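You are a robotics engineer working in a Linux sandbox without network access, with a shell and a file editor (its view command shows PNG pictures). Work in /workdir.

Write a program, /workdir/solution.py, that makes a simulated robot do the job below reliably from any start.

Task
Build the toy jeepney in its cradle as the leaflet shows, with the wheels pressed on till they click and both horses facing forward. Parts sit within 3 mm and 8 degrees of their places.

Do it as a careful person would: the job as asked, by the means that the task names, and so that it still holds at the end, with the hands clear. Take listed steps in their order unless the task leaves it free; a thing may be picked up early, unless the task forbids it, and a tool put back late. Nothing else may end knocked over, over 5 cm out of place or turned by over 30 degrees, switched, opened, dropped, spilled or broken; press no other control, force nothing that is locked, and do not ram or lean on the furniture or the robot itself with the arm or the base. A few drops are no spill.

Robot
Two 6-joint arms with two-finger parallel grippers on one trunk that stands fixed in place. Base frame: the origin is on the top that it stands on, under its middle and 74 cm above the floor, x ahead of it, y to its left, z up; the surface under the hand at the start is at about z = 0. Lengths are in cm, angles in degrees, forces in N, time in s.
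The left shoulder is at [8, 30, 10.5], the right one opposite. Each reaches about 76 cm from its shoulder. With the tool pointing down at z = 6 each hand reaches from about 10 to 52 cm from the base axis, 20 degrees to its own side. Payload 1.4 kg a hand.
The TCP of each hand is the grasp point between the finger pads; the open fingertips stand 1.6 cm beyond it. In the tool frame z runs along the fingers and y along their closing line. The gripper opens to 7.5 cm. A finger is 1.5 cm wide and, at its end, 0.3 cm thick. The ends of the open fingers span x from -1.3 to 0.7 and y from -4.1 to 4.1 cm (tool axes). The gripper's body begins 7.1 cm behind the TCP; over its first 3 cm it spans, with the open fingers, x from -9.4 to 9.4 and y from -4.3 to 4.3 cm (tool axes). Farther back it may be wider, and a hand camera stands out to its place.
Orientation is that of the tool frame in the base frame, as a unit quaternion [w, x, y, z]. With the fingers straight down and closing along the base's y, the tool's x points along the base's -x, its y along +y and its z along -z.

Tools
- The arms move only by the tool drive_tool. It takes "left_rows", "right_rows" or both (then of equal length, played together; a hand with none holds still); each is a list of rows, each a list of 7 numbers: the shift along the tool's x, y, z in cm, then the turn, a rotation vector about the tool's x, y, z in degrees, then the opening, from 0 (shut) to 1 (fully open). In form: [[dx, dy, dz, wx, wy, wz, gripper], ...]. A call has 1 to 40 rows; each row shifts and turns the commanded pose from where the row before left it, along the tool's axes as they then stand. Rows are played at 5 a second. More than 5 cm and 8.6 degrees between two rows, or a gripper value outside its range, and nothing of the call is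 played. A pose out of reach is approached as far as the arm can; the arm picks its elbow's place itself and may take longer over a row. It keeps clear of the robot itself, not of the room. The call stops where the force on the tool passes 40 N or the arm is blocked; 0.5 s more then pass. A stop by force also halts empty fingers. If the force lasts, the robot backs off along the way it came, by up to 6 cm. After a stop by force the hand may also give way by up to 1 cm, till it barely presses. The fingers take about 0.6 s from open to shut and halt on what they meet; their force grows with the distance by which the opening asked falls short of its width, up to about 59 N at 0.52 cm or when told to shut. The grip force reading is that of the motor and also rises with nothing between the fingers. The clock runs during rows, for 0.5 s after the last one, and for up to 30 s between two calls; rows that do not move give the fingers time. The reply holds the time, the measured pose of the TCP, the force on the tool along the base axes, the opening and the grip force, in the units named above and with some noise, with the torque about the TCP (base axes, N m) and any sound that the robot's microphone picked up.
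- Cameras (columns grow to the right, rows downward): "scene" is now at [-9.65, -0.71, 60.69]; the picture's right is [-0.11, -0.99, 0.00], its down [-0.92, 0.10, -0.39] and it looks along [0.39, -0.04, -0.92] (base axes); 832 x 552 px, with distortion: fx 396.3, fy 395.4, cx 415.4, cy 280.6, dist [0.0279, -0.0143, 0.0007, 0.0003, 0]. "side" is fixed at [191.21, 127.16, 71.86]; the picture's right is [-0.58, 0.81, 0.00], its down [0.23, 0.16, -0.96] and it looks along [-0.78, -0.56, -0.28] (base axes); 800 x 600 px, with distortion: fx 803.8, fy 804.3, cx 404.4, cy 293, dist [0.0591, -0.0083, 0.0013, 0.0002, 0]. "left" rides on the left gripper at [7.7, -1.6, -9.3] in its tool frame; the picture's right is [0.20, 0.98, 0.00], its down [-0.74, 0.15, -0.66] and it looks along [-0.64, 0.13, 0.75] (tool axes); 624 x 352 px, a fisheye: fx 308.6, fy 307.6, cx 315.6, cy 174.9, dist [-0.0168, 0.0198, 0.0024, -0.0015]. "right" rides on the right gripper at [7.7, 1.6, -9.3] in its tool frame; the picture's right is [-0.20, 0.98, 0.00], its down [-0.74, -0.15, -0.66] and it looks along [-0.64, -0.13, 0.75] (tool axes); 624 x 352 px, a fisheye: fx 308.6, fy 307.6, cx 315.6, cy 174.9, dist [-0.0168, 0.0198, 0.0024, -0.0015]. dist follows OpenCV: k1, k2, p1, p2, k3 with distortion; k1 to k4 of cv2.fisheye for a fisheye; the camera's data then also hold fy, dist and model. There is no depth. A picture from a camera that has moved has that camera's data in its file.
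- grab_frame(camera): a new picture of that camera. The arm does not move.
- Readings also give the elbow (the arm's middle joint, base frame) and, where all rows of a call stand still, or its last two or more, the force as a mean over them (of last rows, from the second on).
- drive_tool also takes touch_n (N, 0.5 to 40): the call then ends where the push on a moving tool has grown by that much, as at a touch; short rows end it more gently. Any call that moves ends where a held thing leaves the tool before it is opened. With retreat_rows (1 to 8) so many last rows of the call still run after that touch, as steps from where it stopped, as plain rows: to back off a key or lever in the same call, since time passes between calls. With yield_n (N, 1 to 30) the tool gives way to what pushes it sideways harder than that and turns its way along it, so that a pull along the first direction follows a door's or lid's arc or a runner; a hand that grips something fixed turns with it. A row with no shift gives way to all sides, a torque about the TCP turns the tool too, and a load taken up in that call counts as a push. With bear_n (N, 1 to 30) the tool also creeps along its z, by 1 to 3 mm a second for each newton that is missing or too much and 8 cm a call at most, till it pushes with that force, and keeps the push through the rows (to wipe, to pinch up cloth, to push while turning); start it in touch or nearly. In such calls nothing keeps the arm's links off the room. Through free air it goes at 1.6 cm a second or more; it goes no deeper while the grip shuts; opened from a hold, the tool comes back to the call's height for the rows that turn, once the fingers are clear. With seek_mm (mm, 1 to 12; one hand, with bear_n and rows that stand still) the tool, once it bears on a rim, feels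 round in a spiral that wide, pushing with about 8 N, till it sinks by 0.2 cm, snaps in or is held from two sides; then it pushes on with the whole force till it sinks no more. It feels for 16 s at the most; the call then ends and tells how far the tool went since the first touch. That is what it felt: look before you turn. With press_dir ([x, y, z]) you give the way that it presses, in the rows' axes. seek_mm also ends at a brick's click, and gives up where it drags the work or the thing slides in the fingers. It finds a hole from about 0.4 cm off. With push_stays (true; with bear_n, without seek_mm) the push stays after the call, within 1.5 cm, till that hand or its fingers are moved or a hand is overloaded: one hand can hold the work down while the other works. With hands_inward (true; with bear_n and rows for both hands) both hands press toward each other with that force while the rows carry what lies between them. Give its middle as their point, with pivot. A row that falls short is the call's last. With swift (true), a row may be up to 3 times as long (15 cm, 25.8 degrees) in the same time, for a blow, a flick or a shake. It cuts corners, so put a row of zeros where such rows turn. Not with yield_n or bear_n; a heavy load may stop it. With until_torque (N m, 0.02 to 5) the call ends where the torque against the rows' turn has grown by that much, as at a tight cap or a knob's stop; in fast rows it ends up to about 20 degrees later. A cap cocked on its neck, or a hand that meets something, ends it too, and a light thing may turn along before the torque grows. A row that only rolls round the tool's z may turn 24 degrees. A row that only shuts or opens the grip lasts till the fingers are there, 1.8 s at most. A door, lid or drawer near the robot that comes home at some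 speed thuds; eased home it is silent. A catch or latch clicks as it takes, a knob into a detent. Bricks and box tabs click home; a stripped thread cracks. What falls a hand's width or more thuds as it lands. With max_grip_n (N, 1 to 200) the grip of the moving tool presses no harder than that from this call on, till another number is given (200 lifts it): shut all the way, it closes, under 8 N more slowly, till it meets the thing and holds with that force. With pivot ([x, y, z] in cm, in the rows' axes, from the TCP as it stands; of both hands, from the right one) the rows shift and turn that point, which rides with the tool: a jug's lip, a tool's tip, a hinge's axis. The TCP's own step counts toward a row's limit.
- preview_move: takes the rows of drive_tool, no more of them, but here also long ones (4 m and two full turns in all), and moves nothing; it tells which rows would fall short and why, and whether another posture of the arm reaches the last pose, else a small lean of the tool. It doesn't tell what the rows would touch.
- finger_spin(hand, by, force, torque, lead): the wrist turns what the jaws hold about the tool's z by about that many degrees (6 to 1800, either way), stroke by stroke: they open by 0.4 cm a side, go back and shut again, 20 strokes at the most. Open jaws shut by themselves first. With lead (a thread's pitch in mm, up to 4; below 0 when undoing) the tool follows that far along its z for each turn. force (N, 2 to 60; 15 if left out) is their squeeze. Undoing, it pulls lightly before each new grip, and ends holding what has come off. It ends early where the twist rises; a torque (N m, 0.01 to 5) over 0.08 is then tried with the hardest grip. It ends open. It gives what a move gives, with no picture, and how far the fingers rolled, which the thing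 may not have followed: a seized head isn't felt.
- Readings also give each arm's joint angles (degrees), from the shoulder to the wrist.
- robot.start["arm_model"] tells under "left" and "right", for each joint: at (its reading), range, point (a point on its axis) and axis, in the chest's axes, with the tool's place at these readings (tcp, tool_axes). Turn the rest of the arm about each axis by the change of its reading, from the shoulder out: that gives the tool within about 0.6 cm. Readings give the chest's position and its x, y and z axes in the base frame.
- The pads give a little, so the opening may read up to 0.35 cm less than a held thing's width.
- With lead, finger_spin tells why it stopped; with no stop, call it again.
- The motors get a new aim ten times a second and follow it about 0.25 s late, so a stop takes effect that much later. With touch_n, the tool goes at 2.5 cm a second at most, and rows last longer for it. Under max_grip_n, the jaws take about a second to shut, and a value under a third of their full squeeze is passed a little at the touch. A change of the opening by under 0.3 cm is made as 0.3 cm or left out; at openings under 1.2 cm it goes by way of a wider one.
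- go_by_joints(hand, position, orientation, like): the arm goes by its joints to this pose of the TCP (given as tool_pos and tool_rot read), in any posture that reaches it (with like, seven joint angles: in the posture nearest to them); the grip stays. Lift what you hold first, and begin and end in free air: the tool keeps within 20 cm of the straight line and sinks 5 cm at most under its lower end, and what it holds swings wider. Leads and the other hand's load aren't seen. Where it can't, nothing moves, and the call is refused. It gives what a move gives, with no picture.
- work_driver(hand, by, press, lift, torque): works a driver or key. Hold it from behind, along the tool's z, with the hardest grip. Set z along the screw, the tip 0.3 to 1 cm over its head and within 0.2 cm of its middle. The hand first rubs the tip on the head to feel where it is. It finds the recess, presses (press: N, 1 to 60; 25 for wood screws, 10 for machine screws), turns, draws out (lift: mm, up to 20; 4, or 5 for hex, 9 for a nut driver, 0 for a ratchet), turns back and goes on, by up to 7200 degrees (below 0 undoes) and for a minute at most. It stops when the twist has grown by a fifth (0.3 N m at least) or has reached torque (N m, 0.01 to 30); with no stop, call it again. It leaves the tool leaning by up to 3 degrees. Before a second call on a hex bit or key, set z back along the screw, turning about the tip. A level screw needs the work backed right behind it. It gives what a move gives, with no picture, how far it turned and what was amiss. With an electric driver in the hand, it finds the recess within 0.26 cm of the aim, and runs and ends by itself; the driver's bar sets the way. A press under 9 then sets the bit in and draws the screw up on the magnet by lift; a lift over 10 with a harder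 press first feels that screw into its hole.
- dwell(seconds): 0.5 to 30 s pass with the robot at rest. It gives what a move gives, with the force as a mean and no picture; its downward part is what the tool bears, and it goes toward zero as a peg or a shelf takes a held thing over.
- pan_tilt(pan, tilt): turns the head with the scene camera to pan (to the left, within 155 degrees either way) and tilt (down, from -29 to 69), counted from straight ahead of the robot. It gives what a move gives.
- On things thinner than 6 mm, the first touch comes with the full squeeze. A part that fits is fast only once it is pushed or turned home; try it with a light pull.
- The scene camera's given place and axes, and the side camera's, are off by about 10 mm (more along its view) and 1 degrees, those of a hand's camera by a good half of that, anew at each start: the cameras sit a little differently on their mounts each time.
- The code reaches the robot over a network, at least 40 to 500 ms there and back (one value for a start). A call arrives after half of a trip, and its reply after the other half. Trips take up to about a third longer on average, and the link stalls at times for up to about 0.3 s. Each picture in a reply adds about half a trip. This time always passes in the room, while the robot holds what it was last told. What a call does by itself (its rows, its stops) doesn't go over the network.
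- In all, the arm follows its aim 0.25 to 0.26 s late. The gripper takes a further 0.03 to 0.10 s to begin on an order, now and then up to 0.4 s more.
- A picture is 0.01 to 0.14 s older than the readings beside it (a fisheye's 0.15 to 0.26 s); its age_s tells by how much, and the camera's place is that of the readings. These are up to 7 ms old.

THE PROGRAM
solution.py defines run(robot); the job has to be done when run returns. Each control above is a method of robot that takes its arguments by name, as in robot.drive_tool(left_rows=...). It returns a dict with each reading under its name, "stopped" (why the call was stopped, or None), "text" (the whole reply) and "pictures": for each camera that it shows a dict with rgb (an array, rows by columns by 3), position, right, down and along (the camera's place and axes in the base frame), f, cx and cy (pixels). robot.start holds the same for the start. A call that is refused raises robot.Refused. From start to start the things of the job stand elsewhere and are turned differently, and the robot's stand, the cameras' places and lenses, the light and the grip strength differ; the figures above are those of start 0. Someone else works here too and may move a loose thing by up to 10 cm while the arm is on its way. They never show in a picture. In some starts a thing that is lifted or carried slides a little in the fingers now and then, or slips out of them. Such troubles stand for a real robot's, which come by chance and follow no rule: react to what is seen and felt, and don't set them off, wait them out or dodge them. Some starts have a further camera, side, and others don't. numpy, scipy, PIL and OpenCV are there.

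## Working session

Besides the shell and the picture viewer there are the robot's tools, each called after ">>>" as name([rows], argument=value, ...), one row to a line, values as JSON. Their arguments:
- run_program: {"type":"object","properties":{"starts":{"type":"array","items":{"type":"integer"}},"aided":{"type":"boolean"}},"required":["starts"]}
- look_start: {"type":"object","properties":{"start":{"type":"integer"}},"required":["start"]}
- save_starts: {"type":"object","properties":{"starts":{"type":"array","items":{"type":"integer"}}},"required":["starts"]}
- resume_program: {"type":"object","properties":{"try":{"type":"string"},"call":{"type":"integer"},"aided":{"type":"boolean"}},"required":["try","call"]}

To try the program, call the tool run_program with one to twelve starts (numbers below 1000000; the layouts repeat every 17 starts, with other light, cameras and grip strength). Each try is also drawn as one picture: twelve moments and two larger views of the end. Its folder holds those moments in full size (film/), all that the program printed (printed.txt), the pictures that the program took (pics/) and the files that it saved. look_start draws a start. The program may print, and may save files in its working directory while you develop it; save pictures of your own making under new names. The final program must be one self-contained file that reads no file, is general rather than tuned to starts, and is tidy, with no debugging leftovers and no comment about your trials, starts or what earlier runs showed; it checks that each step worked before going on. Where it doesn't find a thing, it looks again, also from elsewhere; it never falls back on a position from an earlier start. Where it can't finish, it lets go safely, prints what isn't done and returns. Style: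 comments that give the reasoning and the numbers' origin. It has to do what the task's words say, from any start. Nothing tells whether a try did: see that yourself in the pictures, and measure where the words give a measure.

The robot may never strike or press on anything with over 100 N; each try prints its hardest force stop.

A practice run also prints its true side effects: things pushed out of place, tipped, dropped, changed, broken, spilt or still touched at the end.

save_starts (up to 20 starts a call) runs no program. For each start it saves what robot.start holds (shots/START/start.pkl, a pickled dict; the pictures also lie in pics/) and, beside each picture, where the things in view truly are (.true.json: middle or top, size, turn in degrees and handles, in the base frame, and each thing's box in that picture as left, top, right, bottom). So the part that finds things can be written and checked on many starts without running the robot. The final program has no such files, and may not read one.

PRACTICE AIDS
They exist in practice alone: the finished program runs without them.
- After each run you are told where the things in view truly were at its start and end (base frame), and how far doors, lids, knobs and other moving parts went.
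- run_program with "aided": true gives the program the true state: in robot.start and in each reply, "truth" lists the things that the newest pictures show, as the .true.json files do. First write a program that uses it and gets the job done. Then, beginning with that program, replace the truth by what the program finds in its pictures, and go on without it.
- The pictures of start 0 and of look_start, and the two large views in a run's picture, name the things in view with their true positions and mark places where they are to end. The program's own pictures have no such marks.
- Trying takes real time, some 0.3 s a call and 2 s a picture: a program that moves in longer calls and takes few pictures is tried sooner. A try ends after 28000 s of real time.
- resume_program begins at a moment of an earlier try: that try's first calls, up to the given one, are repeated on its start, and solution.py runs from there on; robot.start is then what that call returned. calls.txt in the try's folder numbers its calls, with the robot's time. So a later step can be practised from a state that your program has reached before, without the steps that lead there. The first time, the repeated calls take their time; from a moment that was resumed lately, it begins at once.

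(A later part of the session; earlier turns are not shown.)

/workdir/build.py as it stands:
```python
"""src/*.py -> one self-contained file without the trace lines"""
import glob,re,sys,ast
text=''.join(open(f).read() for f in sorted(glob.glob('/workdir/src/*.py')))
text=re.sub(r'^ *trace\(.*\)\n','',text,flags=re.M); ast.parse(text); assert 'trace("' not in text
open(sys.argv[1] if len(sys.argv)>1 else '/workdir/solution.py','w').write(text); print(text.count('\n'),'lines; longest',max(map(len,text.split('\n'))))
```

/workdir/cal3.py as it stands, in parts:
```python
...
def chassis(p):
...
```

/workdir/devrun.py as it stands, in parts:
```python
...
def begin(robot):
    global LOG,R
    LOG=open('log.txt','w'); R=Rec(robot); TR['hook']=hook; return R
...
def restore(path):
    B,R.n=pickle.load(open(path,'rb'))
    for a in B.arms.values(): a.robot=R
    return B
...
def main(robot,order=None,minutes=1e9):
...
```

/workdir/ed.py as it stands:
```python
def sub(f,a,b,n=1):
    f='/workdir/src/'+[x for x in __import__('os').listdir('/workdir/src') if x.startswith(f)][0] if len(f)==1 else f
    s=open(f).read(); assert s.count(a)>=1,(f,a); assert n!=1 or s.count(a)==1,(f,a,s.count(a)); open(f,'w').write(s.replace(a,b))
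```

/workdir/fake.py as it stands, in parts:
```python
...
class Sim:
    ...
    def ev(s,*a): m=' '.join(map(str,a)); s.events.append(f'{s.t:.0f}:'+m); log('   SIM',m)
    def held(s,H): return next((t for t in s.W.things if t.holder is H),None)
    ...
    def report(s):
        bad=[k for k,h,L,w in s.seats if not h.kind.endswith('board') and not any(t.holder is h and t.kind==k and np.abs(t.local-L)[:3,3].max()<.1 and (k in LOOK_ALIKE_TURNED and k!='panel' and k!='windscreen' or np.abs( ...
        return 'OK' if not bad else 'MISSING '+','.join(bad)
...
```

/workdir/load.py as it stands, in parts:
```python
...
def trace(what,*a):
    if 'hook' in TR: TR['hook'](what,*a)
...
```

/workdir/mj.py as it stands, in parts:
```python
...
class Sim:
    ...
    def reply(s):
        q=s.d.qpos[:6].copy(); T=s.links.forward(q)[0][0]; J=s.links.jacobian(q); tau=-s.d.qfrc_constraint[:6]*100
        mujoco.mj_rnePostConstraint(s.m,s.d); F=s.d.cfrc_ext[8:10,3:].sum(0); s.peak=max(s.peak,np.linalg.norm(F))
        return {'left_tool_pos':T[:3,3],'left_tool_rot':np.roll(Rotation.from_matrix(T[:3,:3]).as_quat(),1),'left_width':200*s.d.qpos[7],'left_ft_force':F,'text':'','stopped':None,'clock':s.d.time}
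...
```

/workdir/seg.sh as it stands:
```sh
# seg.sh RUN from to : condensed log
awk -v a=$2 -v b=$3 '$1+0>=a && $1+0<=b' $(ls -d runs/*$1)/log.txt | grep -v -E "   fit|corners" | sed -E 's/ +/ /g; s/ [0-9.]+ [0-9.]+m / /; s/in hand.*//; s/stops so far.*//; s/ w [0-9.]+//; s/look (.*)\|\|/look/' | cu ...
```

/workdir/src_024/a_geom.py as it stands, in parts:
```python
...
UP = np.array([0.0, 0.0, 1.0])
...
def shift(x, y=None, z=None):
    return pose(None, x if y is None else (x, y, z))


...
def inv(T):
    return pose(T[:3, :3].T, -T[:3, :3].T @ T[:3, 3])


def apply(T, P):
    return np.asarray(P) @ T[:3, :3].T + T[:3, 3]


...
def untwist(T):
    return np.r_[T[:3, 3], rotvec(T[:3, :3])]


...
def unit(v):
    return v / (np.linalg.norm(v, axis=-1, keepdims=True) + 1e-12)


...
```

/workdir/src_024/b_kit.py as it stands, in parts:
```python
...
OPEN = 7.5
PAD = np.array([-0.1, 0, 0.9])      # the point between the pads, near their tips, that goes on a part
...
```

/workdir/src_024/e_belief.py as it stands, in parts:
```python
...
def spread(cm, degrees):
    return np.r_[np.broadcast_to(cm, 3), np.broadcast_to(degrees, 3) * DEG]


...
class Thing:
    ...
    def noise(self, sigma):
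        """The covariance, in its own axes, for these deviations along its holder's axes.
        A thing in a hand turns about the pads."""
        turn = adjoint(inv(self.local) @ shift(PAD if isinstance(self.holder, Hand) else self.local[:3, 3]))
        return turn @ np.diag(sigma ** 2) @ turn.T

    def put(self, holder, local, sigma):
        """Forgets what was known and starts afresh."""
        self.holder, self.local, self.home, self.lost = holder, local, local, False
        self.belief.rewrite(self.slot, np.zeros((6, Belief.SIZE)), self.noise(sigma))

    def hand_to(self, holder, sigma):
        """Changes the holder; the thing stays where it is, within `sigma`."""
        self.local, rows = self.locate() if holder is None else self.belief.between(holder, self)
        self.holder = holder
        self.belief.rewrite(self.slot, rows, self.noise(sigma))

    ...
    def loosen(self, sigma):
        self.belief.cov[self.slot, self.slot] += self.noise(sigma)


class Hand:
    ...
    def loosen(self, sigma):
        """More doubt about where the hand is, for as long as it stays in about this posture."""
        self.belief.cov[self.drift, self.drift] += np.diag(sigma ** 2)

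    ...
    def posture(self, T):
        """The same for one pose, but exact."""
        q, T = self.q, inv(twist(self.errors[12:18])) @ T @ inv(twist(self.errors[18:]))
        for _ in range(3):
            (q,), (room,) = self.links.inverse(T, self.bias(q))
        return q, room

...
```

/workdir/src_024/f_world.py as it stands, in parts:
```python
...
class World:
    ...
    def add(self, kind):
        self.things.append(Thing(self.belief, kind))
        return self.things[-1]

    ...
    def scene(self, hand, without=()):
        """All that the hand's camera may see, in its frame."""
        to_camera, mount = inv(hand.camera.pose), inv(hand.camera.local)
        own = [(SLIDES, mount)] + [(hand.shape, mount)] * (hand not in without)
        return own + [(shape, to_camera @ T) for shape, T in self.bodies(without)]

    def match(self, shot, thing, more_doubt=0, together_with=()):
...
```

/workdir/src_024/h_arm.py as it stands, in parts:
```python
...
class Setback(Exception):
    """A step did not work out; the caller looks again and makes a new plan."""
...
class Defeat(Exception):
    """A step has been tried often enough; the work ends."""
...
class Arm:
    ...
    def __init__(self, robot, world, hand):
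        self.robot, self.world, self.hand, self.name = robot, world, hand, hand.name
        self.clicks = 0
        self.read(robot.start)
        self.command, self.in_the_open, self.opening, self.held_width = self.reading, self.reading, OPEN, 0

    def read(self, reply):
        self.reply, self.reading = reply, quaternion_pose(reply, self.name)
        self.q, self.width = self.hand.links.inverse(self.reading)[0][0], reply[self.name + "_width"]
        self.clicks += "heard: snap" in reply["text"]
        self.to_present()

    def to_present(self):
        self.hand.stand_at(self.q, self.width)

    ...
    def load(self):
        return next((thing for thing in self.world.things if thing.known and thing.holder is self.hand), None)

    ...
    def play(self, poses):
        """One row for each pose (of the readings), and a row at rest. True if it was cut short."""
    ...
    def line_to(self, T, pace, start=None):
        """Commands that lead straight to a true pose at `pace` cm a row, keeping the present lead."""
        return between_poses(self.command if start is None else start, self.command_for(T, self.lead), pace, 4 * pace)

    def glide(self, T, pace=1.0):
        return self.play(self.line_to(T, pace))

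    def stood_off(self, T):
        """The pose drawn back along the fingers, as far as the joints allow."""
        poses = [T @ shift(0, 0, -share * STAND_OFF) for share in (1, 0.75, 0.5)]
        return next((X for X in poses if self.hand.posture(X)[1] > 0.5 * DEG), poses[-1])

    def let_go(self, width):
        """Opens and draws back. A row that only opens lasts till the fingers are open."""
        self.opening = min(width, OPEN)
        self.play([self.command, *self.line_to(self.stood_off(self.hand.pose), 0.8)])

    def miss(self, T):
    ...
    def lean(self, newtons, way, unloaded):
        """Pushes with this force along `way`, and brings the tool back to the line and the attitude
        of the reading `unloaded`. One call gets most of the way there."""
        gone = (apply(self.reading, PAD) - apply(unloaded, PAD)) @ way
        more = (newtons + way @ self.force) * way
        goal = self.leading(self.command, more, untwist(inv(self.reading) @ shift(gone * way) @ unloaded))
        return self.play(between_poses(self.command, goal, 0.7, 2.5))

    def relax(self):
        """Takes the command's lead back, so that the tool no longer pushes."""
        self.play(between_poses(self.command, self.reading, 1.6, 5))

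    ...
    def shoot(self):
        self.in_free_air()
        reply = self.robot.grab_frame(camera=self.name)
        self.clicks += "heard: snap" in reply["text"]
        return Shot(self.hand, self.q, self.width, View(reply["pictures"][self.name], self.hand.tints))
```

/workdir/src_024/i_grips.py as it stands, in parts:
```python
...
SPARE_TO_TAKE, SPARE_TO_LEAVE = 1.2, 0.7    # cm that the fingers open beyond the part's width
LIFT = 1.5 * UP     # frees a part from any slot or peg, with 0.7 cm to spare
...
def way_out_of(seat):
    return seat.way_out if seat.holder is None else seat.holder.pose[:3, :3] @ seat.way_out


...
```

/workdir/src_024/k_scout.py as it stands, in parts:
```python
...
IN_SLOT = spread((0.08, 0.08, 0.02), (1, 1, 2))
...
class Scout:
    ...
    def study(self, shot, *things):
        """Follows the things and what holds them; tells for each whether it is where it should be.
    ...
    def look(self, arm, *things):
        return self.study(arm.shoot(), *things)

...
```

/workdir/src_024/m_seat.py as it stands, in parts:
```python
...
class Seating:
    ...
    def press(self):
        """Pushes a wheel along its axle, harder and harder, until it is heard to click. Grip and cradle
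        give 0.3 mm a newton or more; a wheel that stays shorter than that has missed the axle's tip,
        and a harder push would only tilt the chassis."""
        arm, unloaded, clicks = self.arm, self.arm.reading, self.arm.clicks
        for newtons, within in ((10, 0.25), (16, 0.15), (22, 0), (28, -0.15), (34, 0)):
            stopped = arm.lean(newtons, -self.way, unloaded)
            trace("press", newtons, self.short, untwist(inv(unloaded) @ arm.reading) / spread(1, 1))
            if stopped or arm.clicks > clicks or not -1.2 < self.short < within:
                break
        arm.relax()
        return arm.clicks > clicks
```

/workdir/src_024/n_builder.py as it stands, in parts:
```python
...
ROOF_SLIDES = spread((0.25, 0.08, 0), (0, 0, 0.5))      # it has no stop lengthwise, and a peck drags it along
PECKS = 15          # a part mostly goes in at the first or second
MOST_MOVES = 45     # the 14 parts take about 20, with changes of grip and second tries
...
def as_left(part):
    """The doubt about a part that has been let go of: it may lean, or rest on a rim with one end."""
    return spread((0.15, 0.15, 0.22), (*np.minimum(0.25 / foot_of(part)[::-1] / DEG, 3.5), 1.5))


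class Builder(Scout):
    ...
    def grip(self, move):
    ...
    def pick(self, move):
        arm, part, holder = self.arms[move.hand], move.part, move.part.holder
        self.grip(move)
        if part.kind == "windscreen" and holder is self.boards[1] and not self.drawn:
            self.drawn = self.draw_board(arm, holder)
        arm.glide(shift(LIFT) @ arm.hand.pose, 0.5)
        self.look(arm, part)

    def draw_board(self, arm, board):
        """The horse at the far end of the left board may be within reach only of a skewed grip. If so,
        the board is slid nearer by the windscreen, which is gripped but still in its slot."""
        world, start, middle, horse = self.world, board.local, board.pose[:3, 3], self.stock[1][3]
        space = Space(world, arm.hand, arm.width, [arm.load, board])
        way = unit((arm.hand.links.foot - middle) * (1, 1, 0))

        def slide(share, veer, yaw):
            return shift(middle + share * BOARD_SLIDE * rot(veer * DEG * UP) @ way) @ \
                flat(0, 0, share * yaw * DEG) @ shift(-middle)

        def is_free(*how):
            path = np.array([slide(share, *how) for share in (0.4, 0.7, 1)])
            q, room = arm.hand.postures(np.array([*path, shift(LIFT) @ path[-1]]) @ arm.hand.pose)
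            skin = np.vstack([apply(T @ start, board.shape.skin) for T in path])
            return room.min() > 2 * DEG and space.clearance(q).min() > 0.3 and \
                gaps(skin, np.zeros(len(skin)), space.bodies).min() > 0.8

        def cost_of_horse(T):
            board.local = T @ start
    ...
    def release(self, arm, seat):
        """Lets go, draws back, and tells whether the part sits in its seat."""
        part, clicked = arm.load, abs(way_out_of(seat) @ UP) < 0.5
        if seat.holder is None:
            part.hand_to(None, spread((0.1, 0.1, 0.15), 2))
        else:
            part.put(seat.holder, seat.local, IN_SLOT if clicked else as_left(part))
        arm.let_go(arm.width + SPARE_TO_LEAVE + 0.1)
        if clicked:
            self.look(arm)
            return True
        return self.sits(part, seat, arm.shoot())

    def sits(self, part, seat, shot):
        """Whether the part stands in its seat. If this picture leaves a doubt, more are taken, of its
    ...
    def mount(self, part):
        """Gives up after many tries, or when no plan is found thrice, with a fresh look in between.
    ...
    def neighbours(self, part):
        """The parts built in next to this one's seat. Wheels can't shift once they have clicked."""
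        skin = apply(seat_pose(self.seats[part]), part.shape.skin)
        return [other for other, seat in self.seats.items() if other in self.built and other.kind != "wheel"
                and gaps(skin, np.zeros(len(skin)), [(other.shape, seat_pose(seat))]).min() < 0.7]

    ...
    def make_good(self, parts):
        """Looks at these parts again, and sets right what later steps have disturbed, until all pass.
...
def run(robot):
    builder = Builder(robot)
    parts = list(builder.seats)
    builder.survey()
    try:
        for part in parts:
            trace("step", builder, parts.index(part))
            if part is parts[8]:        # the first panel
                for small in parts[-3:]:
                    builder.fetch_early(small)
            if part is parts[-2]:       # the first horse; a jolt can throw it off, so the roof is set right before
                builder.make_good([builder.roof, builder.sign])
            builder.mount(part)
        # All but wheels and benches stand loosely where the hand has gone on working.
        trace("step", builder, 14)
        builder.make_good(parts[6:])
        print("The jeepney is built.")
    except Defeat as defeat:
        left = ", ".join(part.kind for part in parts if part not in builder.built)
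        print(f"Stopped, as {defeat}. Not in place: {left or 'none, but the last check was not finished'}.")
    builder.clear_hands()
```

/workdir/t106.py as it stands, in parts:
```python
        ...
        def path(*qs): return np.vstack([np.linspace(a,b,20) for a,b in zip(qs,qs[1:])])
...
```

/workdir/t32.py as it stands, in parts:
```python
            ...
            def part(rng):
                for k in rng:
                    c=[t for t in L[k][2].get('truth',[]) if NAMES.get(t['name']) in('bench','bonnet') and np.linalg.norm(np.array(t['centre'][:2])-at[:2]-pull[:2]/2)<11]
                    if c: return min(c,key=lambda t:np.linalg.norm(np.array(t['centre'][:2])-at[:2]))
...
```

```bash
cd /workdir; export OMP_NUM_THREADS=1 OPENBLAS_NUM_THREADS=1; python - <<'E'
from ed import sub
sub('h','''        self.clicks = 0
''','''        self.clicks = self.pops = 0
''')
sub('h','''        self.clicks += "heard: snap" in reply["text"]
        self.to_present()
''','''        self.listen(reply)
        self.to_present()

    def listen(self, reply):
        """A wheel snaps as it goes home, and pops as it comes off again."""
        heard = " ".join(line for line in reply["text"].splitlines() if line.startswith("heard"))
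        self.clicks += "snap" in heard
        self.pops += "pop" in heard

    @property
    def wheels_on(self):
        return self.clicks - self.pops
''')
sub('h','''        self.clicks += "heard: snap" in reply["text"]
        return Shot''','''        self.listen(reply)
        return Shot''')
sub('h','''    def let_go(self, width):
        """Opens and draws back. A row that only opens lasts till the fingers are open."""
        self.opening = min(width, OPEN)
        self.play([self.command, *self.line_to(self.stood_off(self.hand.pose), 0.8)])
''','''    def let_go(self, width, aside=None):
        """Opens, steps `aside` if asked, and draws back. A row that only opens lasts till the fingers are open."""
        self.opening, T, poses = min(width, OPEN), self.hand.pose, [self.command]
        if aside is not None and self.hand.posture(shift(aside) @ T)[1] > 0:
            T = shift(aside) @ T
            poses += self.line_to(T, 0.5)
        self.play(poses + self.line_to(self.stood_off(T), 0.8, poses[-1]))
''')
sub('m','''        and a harder push would only tilt the chassis."""
        arm, unloaded, clicks = self.arm, self.arm.reading, self.arm.clicks
        for newtons, within in ((10, 0.25), (16, 0.15), (22, 0), (28, -0.15), (34, 0)):
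            stopped = arm.lean(newtons, -self.way, unloaded)
            trace("press", newtons, self.short, untwist(inv(unloaded) @ arm.reading) / spread(1, 1))
            if stopped or arm.clicks > clicks or not -1.2 < self.short < within:
                break
        arm.relax()
        return arm.clicks > clicks''','''        and a harder push would only tilt the chassis. If it pops off as the arm relaxes, it is pressed anew."""
        arm, unloaded, before = self.arm, self.arm.reading, self.arm.wheels_on
        for _ in range(3):
            pops = arm.pops
            for newtons, within in ((10, 0.25), (16, 0.15), (22, 0), (28, -0.15), (34, 0)):
                stopped = arm.lean(newtons, -self.way, unloaded)
                trace("press", newtons, self.short, untwist(inv(unloaded) @ arm.reading) / spread(1, 1))
                if stopped or arm.wheels_on > before or not -1.2 < self.short < within:
                    break
            arm.relax()
            if arm.pops == pops:
                break
        return arm.wheels_on > before''')
sub('n','''        arm, part, holder = self.arms[move.hand], move.part, move.part.holder
        self.grip(move)
        if part.kind == "windscreen" and holder is self.boards[1] and not self.drawn:
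            self.drawn = self.draw_board(arm, holder)
        arm.glide(shift(LIFT) @ arm.hand.pose, 0.5)
        self.look(arm, part)
''','''        arm, part, holder = self.arms[move.hand], move.part, move.part.holder
        self.grip(move)
        if part.kind == "windscreen" and holder is self.boards[1] and not self.drawn:
            self.drawn = self.draw_board(arm, holder)
        gripped_at = arm.hand.pose
        arm.glide(shift(way_out_of(self.seats[part]) if holder is self.chassis else LIFT) @ gripped_at, 0.5)
        shot = arm.shoot()
        if holder is not None and self.came_along(shot, holder):
            local = inv(holder.pose) @ gripped_at @ part.local
            arm.glide(gripped_at, 0.3)
            part.put(holder, local, as_left(part))
            holder.loosen(SHIFTED)
            arm.let_go(move.opening)
            self.look(arm, part)
            raise Setback(f"the {part.kind} sticks in the {holder.kind}")
        self.study(shot, part)

    def came_along(self, shot, holder):
        """Whether a holder has risen, by half the lift or more, with the part that was lifted off it.
        A foot can jam in its slot, and a board that is carried off would sweep the work away."""
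        shifted, risen = (self.world.match(shot, holder, holder.noise(sigma)) for sigma in (SHIFTED, RISEN))
        pads = apply(inv(holder.pose) @ shot.hand.pose, PAD)
        rise = (apply(inv(risen.scene[0][1]) @ risen.pose, pads) - pads) @ UP
        trace("rise", rise, shifted.score, risen.score)
        return rise > LIFT @ UP / 2 and risen.score > max(0.45, shifted.score + 0.05)
''')
sub('n','''PECKS = 15 ''','''SHIFTED, RISEN = spread((0.4, 0.4, 0), (0, 0, 2.5)), spread((0.2, 0.2, 0.8), (2.5, 2.5, 1))     # a holder, by a lift
PECKS = 15 ''')
sub('n','''        part, clicked = arm.load, abs(way_out_of(seat) @ UP) < 0.5
        if seat.holder is None:
            part.hand_to(None, spread((0.1, 0.1, 0.15), 2))
        else:
            part.put(seat.holder, seat.local, IN_SLOT if clicked else as_left(part))
        arm.let_go(arm.width + SPARE_TO_LEAVE + 0.1)
        if clicked:
            self.look(arm)
            return True
        return self.sits(part, seat, arm.shoot())
''','''        part, way, pops = arm.load, unit(way_out_of(seat)), arm.pops
        if abs(way @ UP) < 0.5:
            # After the push on a wheel, the fingers lean on the deck's edge; they would lift it in rising.
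            part.put(seat.holder, seat.local, IN_SLOT)
            arm.let_go(arm.width + SPARE_TO_LEAVE + 0.6, 1.0 * way)
            self.look(arm)
            return arm.pops == pops
        if seat.holder is None:
            part.hand_to(None, spread((0.1, 0.1, 0.15), 2))
        else:
            part.put(seat.holder, seat.local, as_left(part))
        arm.let_go(arm.width + SPARE_TO_LEAVE + 0.1)
        return self.sits(part, seat, arm.shoot())
''')
sub('n','''        builder.make_good(parts[6:])
''','''        builder.make_good(parts[6:])
        if sum(arm.wheels_on for arm in builder.arms.values()) < 4:
            raise Defeat("a wheel was heard to come off again")
''')
sub('n','''Wheels can't shift once they have clicked."""''','''A wheel that has clicked can't shift unheard."""''')
E
sed -n 70,140p fake.py; grep -n "def next_move" -A45 src/j_planner.py; grep -n "def __init__" -A45 src/j_planner.py | head -90
```

```text
        if p:
            if want>H.width+.1:
                P=p.pose; ns=s.near_seat(p,P)
                if ns and (ns[4]<.3 or p in s.snapped):
                    hh,L=ns[:2]; E=inv(hh.pose@L)@P; p.holder=hh; p.local=L if p.kind=='wheel' and E[1,1]>0 else L@flat(0,0,np.pi*(E[0,0]<0 if p.kind!='wheel' else 1))
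                elif apply(P,p.shape.a)[:,2].min()<.4:
                    k=np.abs(P[2,:3]).argmax(); n=P[:3,k]*np.sign(P[2,k]); Rm=rot(np.cross(n,UP))@P[:3,:3]; p.holder=None; p.local=pose(Rm,(*P[:2,3],-(p.shape.a@Rm[2]).min()))
                else: s.drop(p,'LET FALL')
                H.width=want
            elif FORCE and p.kind==FORCE[0] and p.pose[2,3]>5 and not getattr(s,'forced',0): s.forced=1; s.drop(p,'forced'); H.width=0
            elif s.slip and s.rng.random()<s.slip and not getattr(p,'inside',0): s.drop(p,'slip'); H.width=0
        else:
            if want<H.width-.3:
                X=H.pose
                for t in s.W.things:
                    if t.kind in FACES and t.holder not in s.W.hands.values():
                        L=inv(t.pose)@X; d=[min(t.shape.cast(apply(L,PAD+o+(0,sd*H.width/2,0)),-sd*L[None,:3,1])[0][0] for o in np.array([(0,0,0),(.4,0,.4),(-.4,0,.4),(0,0,-.8),(-1,0,-.8)])) for sd in SIDES]
                        if max(d)<H.width and H.width-sum(d)>want:
                            want=H.width-sum(d); Lc=shift(0,(d[1]-d[0])/2,0)@inv(L)
                            if t.kind!='wheel':
                                k=np.abs(Lc[1,:3]).argmax(); n=Lc[:3,k]*np.sign(Lc[1,k]); a=np.cross(n,[0,1,0]); a=unit(a)*np.arcsin(np.linalg.norm(a)); Lc=shift(PAD)@pose(rot(a))@shift(-PAD)@Lc; want=min((f[1] for f in FACES[t.kind]+EDGES.get(t.kind,[])),key=lambda w:abs(w-want))
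                            t.board=(t.holder,t.local) if t.kind=='windscreen' and t.holder is not None and t.holder.kind.endswith('board') else None
                            t.holder=H; t.local=Lc; t.inside=1; t.touch=None; break
            H.width=want
        p=s.held(H); c,rad=arm_balls(H,q[None],H.width); near=[t for t in s.W.things if t is not p]
        if np.abs(r[:6]).max()>1e-3:
            if p: c=np.concatenate([c,apply(p.pose,p.shape.skin)[None]],1); rad=np.r_[rad,np.full(len(p.shape.skin),-.25)]
            for t in near:
                g=gaps(c[0],rad,[(t.shape,t.pose)]).min()
                if g<-.2 and s.t>getattr(t,'hit',-9)+8: t.hit=s.t; s.ev('HIT',t.kind,f'{g:.1f}')
        if s.move and s.rng.random()<s.move:
            c=[t for t in s.W.things if t.holder is None and t.kind in FACES and np.linalg.norm(t.pose[:3,3]-H.pose[:3,3])>20]
            if c:
                t=c[s.rng.integers(len(c))]; T=shift(*s.rng.uniform(-7,7,2),0)@t.local@flat(0,0,s.rng.normal()*.3*(t.local[2,2]>.9)); sk=apply(T,t.shape.skin)
                if gaps(sk,np.zeros(len(sk)),s.W.bodies([t])).min()>1 and np.linalg.norm(T[:3,3]-H.links.foot)<55: t.local=T; s.ev('moved',t.kind)
    lag=np.eye(4)
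    def truth(s): return [dict(name=BACK.get(t.kind,'parts board'),centre=[*(apply(t.pose,t.shape.centre) if t.kind!='chassis' else [*t.pose[:2,3],3.8])],yaw=yaw_of(t.pose)/DEG) for t in s.W.things]
    def drive_tool(s,**a):
        s.heard=''; s.stop=None
        for h in s.cmd:
            for r in a.get(h+'_rows',[]):
                assert np.linalg.norm(r[:3])<=5 and np.linalg.norm(r[3:6])<=8.6; p=s.held(s.W.hands[h]); s.row(h,r); s.t+=.2
                if p and p.holder is None and s.W.hands[h].width==0: s.stop='left the tool'; s.cmd[h]=s.read[h]; break
        s.t+=.7; o={'stopped':s.stop,'clock':s.t,'text':s.heard}
        for h,T in s.read.items(): o.update({h+'_tool_pos':T[:3,3],h+'_tool_rot':np.roll(Rotation.from_matrix(T[:3,:3]).as_quat(),1),h+'_width':round(s.W.hands[h].width,2),h+'_ft_force':s.F[h]})
        return o
    def grab_frame(s,camera):
        if camera=='scene': s.t+=.5; return {'text':'taken','truth':s.truth()}
        H=s.W.hands[camera]; rays=s.rays[camera]; sc=s.W.scene(H); out=[]; Rm=H.camera.pose[:3,:3]
        for part in np.array_split(rays,8):
            d,who,col,n=cast(sc,part); sh=np.where(who<0,1,.68+.32*np.abs(n@Rm.T@unit(np.array([.35,.2,.9])))); out.append(RGB[col]*sh[:,None])
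        im=cv2.GaussianBlur(np.vstack(out).reshape(352,624,3),(0,0),.8)+s.rng.normal(size=(352,624,3))*2; s.t+=.5
        return {'text':'taken','truth':s.truth(),'pictures':{camera:dict(s.start['pictures'][camera],rgb=im.clip(0,255).astype(np.uint8))}}
    def report(s):
        bad=[k for k,h,L,w in s.seats if not h.kind.endswith('board') and not any(t.holder is h and t.kind==k and np.abs(t.local-L)[:3,3].max()<.1 and (k in LOOK_ALIKE_TURNED and k!='panel' and k!='windscreen' or np.abs(t.local-L).max()<.1) for t in s.W.things)]
        return 'OK' if not bad else 'MISSING '+','.join(bad)
if __name__=='__main__':
    o=dict(a.split('=') for a in sys.argv[1:] if '=' in a)
    for k in [int(a) for a in sys.argv[1:] if '=' not in a]:
        d=f'/tmp/fk/{k}'; os.system(f'rm -rf {d}; mkdir -p {d}'); os.chdir(d); S=Sim(k%17,k//17,float(o.get('slip',0)),float(o.get('move',0))); t0=time.time()
        try: main(S,eval(o.get('steps','None')))
        except Exception: traceback.print_exc()
        import resource
        print(k,S.report(),f'{time.time()-t0:.0f}s robot {S.t:.0f}s rss {resource.getrusage(0).ru_maxrss//1024}MB',' | '.join(S.events)[:600],flush=True)
86:    def next_move(self, seat):
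87-        """Close to the arm's foot, the camera may find room only if the horse goes in at a slant, the
88-        least that will do. It then rights itself; it would stay leaning beyond 12 degrees."""
89-        for lean, turn in ((8, 4), (9, 5.5), (10, 7)):
90-            if self.part.kind == "horse" and np.isinf(self.leaves(seat).min()):
91-                slants = [pose(rot([side * lean * DEG, 0, way * turn * DEG])) for side in SIDES for way in (0, -1, 1)]
92-                seat = min((seat._replace(slant=slant) for slant in slants), key=lambda seat: self.leaves(seat).min())
93-        leave = self.leaves(seat) + self.shunned
94-        direct = self.best(self.take + leave, seat)
95-        if direct.cost < STOP_COST + 2 or np.isinf(leave.min()):
96-            return direct
97-        return min(direct, self.to_stop(leave), key=lambda move: move.cost)
98-
99-    def to_stop(self, leave=0):
100-        """The best move to a stop, if it costs `leave` to finish with each hand and grip."""
101-        move = self.best(self.take + np.inf, None)
102-        for crowded in (False, True):
103-            if np.isinf(move.cost) and np.isfinite(self.take.min()):
104-                move = self.to_one_of(self.slot_stops() + self.table_stops(crowded), leave)
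105-        return move
106-
107-    def to_one_of(self, stops, leave):
108-        """Stops on the table are first rated as if it were bare, and in full only once they seem best."""
109-        if not stops:
110-            return self.best(self.take + np.inf, None)
111-        stops, extra = [stop for stop, _ in stops], STOP_COST + np.array([cost for _, cost in stops], float)
112-        for move in self.failed:
113-            extra += [2 * (np.linalg.norm((seat_pose(stop) - seat_pose(move.seat))[:3, 3]) < 2) for stop in stops]
114-        bare = [Space(self.world, hand, OPEN, self.world.things, other_parked=True) for hand in self.hands]
115-
116-        def rate(stop, spaces):
117-            return [self.costs(space, seat_pose(stop)) for space in spaces]
118-        exact = np.array([stop.holder is not None for stop in stops])
119-        work = np.array([rate(stop, self.spaces if full else bare) for stop, full in zip(stops, exact)], np.float32)
120-        unseen = np.array([[self.poor_view(stop)] for stop in stops], np.float32)
121-        while True:
122-            down, up = self.grips.best_in_family(work + unseen), work + self.grips.cost
123-            last = extra + (up + leave).min((1, 2))
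124-            by_way_of = down + last[:, None, None]
125-            onward = np.minimum(last, extra + (up + by_way_of.min(0)).min((1, 2)))
126-            total = self.take + down + onward[:, None, None]
127-            first = total.min((1, 2)).argmin()
128-            k = (up[first] + by_way_of).min((1, 2)).argmin() if exact[first] and onward[first] < last[first] else first
129-            if exact[k] or np.isinf(total[first].min()):
130-                return self.best(total[first], stops[first])
131-            work[k], exact[k] = rate(stops[k], self.spaces), True
20:    def __init__(self, world, part, without=(), keep_off=(), failed=()):
21-        """`without` are things taken to be gone; stops are to be far from the places `keep_off`;
22-        grips and stops like those of the `failed` moves are dearer."""
23-        self.world, self.part, self.without, self.keep_off = world, part, [part, *without], keep_off
24-        self.grips, self.hands = Grips(part), list(world.hands.values())
25-        self.spaces = [Space(world, hand, OPEN, self.without, other_parked=True) for hand in self.hands]
26-        self.grips.keep_clear_of([thing for thing in world.things if thing.known and thing.holder is part])
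27-        self.take, self.skew, self.opening = map(np.array, zip(*map(self.takes, self.spaces)))
28-        self.shunned, self.failed = np.zeros(self.take.shape), [move for move in failed if move.part is part]
29-        for move in self.failed:
30-            unlike = np.linalg.norm((self.grips.pose - move.grip) * (3, 3, 3, 1), axis=(1, 2))
31-            self.shunned[self.hands.index(move.hand)] += 3 * ramp(unlike, 3, 1)
32-        self.take = self.take + self.shunned * (not isinstance(part.holder, Hand))
33-
34-    def costs(self, space, T, spare=SPARE_TO_TAKE, way_out=LIFT):
35-        return pose_costs(space, T @ self.grips.pose, self.grips.width, self.grips.width + spare, way_out)
36-
37-    def takes(self, space):
38-        """For each grip, the cost of taking the part where it is, and the skew and opening for that."""
39-        grips, part = self.grips, self.part
40-        cost, skews, openings = np.full(len(grips.cost), np.inf), grips.pose.copy(), grips.width.copy()
41-        if isinstance(part.holder, Hand):
42-            cost[0] = 0 if part.holder is space.hand else np.inf
43-            return cost, skews, openings
44-        X = part.pose @ grips.pose
45-        # In a slot, the part has to lean about its foot, or it would push the board along.
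46-        lever = (X[:, 2] @ np.r_[PAD, 1] - part.pose[2, 3] - 0.4) * (part.holder is not None)
47-        for extra, lean, turn in SKEWS[:1] if part.kind == "wheel" else SKEWS:
48-            if part.holder is not None:
49-                extra += abs(turn) / 3 if abs(turn) <= TURN_IN_SLOT else np.inf
50-            # What costs much more than the best take can't win, not even if it spares a stop.
51-            i = np.flatnonzero((np.minimum(cost, cost.min() + STOP_COST + 3) > extra + grips.cost) &
52-                               (X[:, 2, 2] < -0.3))
53-            if len(i):
54-                skew = skewed(X[i], lean, turn, lever[i])
55-                spare = SPARE_TO_TAKE + np.hypot(lean, turn) / 14 + np.round(2 * lever[i] * np.sin(abs(lean) * DEG), 1)
56-                opening = np.minimum(grips.width[i] + spare, OPEN)
57-                new = extra + grips.cost[i] + pose_costs(space, X[i] @ skew, grips.width[i], opening, LIFT)
58-                for k in np.flatnonzero(new < cost[i]):
59-                    if not extra or straddles(part.shape, grips.pose[i[k]] @ skew[k], opening[k]):
60-                        cost[i[k]], skews[i[k]], openings[i[k]] = new[k], skew[k], opening[k]
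61-        return cost, skews, openings
62-
63-    def leaves(self, seat):
64-        """For each hand and grip, the cost of setting the part into the seat."""
65-        strays = [(thing.shape, thing.pose) for thing in self.world.things
```

```bash
cd /workdir; export OMP_NUM_THREADS=1 OPENBLAS_NUM_THREADS=1; cat > fake2.py <<'E'
from fake import *
import fake
k=int(sys.argv[1]); d=f'/tmp/fk/{k}'; os.system(f'rm -rf {d}; mkdir -p {d}'); os.chdir(d); S=Sim(k%17,k//17); t0=time.time()
dt=Sim.drive_tool; st={'n':0,'plan':['relax','','open','relax','']}
def drive(s,**a):
    p=s.held(s.W.hands['left']) or s.held(s.W.hands['right']); was=p in s.snapped; o=dt(s,**a)
    if o['text']=='heard: snap': st['how']=st['plan'].pop(0) if st['plan'] else ''
    elif was and (st['how']=='relax' or st['how']=='open' and not isinstance(p.holder,Hand)):
        st['how']=''; s.snapped.discard(p); o['text']='x\nheard: pop'; s.ev('POP')
        if getattr(p,'touch',None): p.touch=(*p.touch[:3],.1)
    return o
Sim.drive_tool=drive
ca=Builder.came_along; seen=set()
def came(B,shot,h):
    r=ca(B,shot,h); kind=B.arms[shot.hand].load.kind
    if kind not in seen and kind in('wheel','horse','panel'): seen.add(kind); return True
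    return r
Builder.came_along=came
try: main(S,None)
except Exception: traceback.print_exc()
print(k,S.report(),f'{time.time()-t0:.0f}s',' | '.join(S.events)[:600],flush=True)
E
(python fake2.py 1 > /tmp/f2.txt 2>&1 &); grep CHECKPOINT runs/023_start217/log.txt | head -4
cat > solution.py <<'E'
import sys,os; sys.path.insert(0,'/workdir')
os.environ['OMP_NUM_THREADS']=os.environ['OPENBLAS_NUM_THREADS']='1'
import devrun,load
from devrun import *
cv2.setNumThreads(1)
def run(robot):
    R=begin(robot); B=restore('/workdir/runs/023_start217/ck_1.pkl')
    for a in B.arms.values(): a.pops=0
    for part in list(B.seats)[1:3]: B.mount(part)
E
```

```text
CHECKPOINT 0 call 20
CHECKPOINT 1 call 40
CHECKPOINT 2 call 64
CHECKPOINT 3 call 89
```

>>> resume_program(try="023_start217", call=40, aided=true)

```text
start 217: the program ran to its end; ended at 158 s after 42 calls; force stops 0; side effects: none; picture: runs/030_start217/film.png
truly, at the start (base frame, cm): side panel middle [50.8, 49.5, 3.9], turned -50.0 degrees; toy horse middle [60.0, 39.5, 2.6], turned 40.0 degrees; toy bench middle [65.9, 28.3, 1.1], turned -46.0 degrees; side panel middle [21.8, 11.1, 3.9], turned -39.0 degrees; toy horse middle [31.8, 2.0, 2.6], turned -129.0 degrees; toy bench middle [73.9, 51.6, 1.1], turned -48.0 degrees; windscreen middle [54.0, 34.6, 3.9], turned -50.0 degrees; toy bonnet middle [61.9, 51.9, 2.0], turned -129.0 degrees; toy roof middle [20.8, -14.3, 1.5], turned -141.0 degrees; route sign middle [25.7, 24.4, 0.4], turned 152.0 degrees; toy wheel middle [41.9, 47.6, 3.0], turned -50.0 degrees; toy wheel middle [47.3, 41.1, 3.0], turned -50.0 degrees; toy wheel middle [23.6, 20.0, 3.0], turned 141.0 degrees; toy wheel middle [30.1, 14.7, 3.0], turned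 141.0 degrees; parts board middle [50.3, 43.8, 0.8], turned -140.0 degrees; jeepney leaflet middle [62.1, -0.9, 13.3], turned -140.0 degrees
truly, at the end (base frame, cm): side panel middle [50.8, 49.5, 3.9], turned -50.0 degrees; toy horse middle [60.0, 39.5, 2.6], turned 40.0 degrees; toy bench middle [65.9, 28.3, 1.1], turned -46.0 degrees; side panel middle [21.9, 11.1, 3.9], turned -39.0 degrees; toy horse middle [31.9, 2.0, 2.6], turned -130.0 degrees; toy bench middle [73.9, 51.6, 1.1], turned -48.0 degrees; windscreen middle [54.1, 34.6, 3.9], turned -50.0 degrees; toy bonnet middle [61.9, 51.9, 2.0], turned -129.0 degrees; toy roof middle [20.8, -14.3, 1.5], turned -141.0 degrees; route sign middle [25.7, 24.4, 0.4], turned 152.0 degrees; toy wheel middle [40.6, 30.3, 3.0], turned -45.0 degrees; toy wheel middle [51.8, 18.9, 3.0], turned 135.0 degrees; toy wheel middle [33.3, 23.2, 3.0], turned 135.0 degrees; toy wheel middle [30.2, 14.6, 3.0], turned 140.0 degrees; jeepney chassis middle [43.2, 20.4, 3.8], turned -45.0 degrees; parts board middle [27.5, 11.6, 0.8], turned -130.0 degrees
The wheel is in place.
The wheel is in place.
```

```bash
cd /workdir; cp sol_024.py solution.py; bash seg.sh 030_start217 50 85 200 | cut -c1-170; cat /tmp/f2.txt
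```

```text
 50 l rows 12 lag -0.08 -0.37 -0.16 | 0.4 -0.2 -0.5 F 7 0 0 
 51 look true 6.7 6.9 3.6 yaw 191 err -0.09 0.18 -0.06
 52 l rows 3 lag -0.06 -0.45 -0.22 | 0.6 0.1 -0.2 F 6 1 -0 
 53 look true 7.1 6.3 3.0 yaw 189 err -0.09 0.18 -0.06
 54 l rows 2 lag 0.06 -0.09 0.10 | 0.1 0.8 -0.3 F -6 -0 -0 
 55 l rows 2 lag 0.08 -0.07 0.11 | -0.2 0.4 -0.2 F 5 -1 1 
 55 hover 0.02 1.37 0.00 | -0.4 -0.3 0.1 
 56 l rows 7 lag 0.27 -0.04 -0.02 | -0.1 0.4 -0.5 F 8 1 2 
 56 peck 0.03 0.79 -0.14 | -0.0 0.1 -0.3 aim 0.00 0.00 0.00 
 57 l rows 3 lag 0.61 0.19 -0.08 | -0.9 1.6 -0.5 F 9 2 1 
 57 press 10 -0.05 0.82 0.09 -0.02 -0.05 1.49 -0.09
 58 l rows 5 lag 2.35 0.75 -0.29 | -2.2 5.6 -1.1 F 6 8 0 heard: snap
 58 press 16 -0.51 1.29 0.10 0.00 -0.24 1.09 0.37
 59 l rows 3 lag 0.37 0.11 0.10 | -0.1 1.0 -0.1 F -6 1 -3 
 60 l rows 10 lag 0.01 0.02 -0.05 | 0.4 0.2 0.3 F -0 -1 -2 
 61 look hand 0.79/0.2/661, chassis 0.63/1.8/1279, wheel 1.00/1.8/193, wheel 0.99/1.3/162, left board 0.69/1.4/419, bench 0.80/1.2/283 
 61 MOVE wheel left cost 0.6 grip 0.00 0.05 0.90 | -127.3 127.3 0.0 skew 0 0 0 to chassis
 62 l rows 28 lag 0.08 0.06 -0.05 | -0.0 0.2 0.4 F 3 -1 1 
 63 look true -13.6 -14.1 3.0 yaw 186 err -0.03 -0.03 0.00
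 64 l rows 4 lag 0.01 0.29 -0.03 | -0.2 0.1 -0.1 F -0 2 0 
 65 look true -13.6 -14.1 3.0 yaw 186 err -0.02 -0.04 0.01
 66 l rows 5 lag 0.17 0.10 0.13 | -0.1 -0.0 -0.4 F 1 2 2 
 67 l rows 2 lag 0.08 0.14 0.08 | -0.3 0.0 -0.2 F -3 0 0 
 67 gripped 4.28 of 4.36 off -0.07 0.14 -0.10 | 0.1 0.1 0.1
 68 l rows 5 lag 0.07 -0.01 -0.15 | -0.1 -0.0 -0.0 F 0 -0 -3 
 69 rise 0.03 0.72 0.72
 69 look true -13.3 -14.0 4.3 yaw 185 err -0.00 -0.11 -0.02
 70 l rows 9 lag 0.16 0.17 0.22 | -0.0 -0.1 0.2 F -1 -1 2 
 71 look true -9.0 -7.3 3.9 yaw 193 err -0.05 -0.04 0.03
 72 l rows 4 lag 0.07 0.09 0.04 | -0.1 -0.4 0.2 F -0 -1 1 
 73 look true -8.9 -6.4 2.8 yaw 192 err 0.07 -0.04 0.03
 74 l rows 2 lag 0.07 0.03 -0.07 | 0.0 -0.5 0.2 F 2 -2 0 
 75 l rows 2 lag -0.07 0.05 -0.17 | 0.1 -0.3 0.4 F 0 -1 -2 
 76 l rows 2 lag -0.08 0.12 -0.11 | 0.3 -0.2 0.4 F 1 -0 -2 
 76 hover 0.06 1.34 0.06 | 0.1 0.2 0.0 
 77 l rows 7 lag 0.11 0.13 0.03 | 0.1 0.4 0.1 F -5 0 -1 
 77 peck 0.00 0.81 0.14 | 0.6 -0.2 -0.2 aim 0.00 0.00 0.00 
 78 l rows 4 lag 0.73 0.56 -0.26 | -1.2 2.1 -0.1 F -5 0 -2 
 78 press 10 0.00 0.77 0.08 -0.14 0.24 2.25 -0.12
 79 l rows 5 lag 2.88 1.29 -0.94 | -2.9 8.5 -0.5 F -12 -7 -4 heard: snap
 79 press 16 -0.32 1.12 0.12 -0.27 0.03 0.77 -0.37
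 80 l rows 4 lag 0.33 0.06 -0.05 | 0.2 0.7 -0.4 F 4 -1 -2 
 81 l rows 11 lag 0.12 -0.03 -0.12 | 0.1 0.2 -0.4 F -1 -0 -2 
 82 look hand 0.72/0.4/655, chassis 0.70/1.4/1165, wheel 0.96/1.8/205, wheel 0.75/0.6/19, right board 0.76/1.0/606, sign 0.75/2.1/208 
Setback with the wheel: the wheel sticks in the left board.
The wheel is in place.
Setback with the wheel: the wheel does not sit right.
The wheel is in place.
The wheel is in place.
The wheel is in place.
The bench is in place.
The bench is in place.
The windscreen is in place.
The bonnet is in place.
Setback with the panel: the panel sticks in the right board.
The panel is in place.
The panel is in place.
The roof is in place.
The sign is in place.
Setback with the horse: the horse sticks in the right board.
The horse is in place.
The horse is in place.
The jeepney is built.
1 OK 205s 109:POP | 155:POP | 177:POP
```

```bash
cd /workdir; python - <<'E'
from ed import sub
sub('n','''SHIFTED, RISEN = spread((0.4, 0.4, 0), (0, 0, 2.5)), spread((0.2, 0.2, 0.8), (2.5, 2.5, 1))     # a holder, by a lift
''','''SHIFTED = spread((0.4, 0.4, 0), (0, 0, 2.5))        # how far a grip may push a part's holder along
RISEN = spread((0.2, 0.2, 0.8), (2.5, 2.5, 1))      # how a holder may hang on a lifted part, its far end still down
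''')
E
rm -rf src_025; cp -r src src_025; python build.py; cp solution.py sol_025.py; awk 'length>120' solution.py | wc -l; grep -c "trace(" solution.py; python -c "import solution"; diff sol_024.py solution.py | grep -c '^[<>]'
```

```text
2929 lines; longest 120
0
1
86
```

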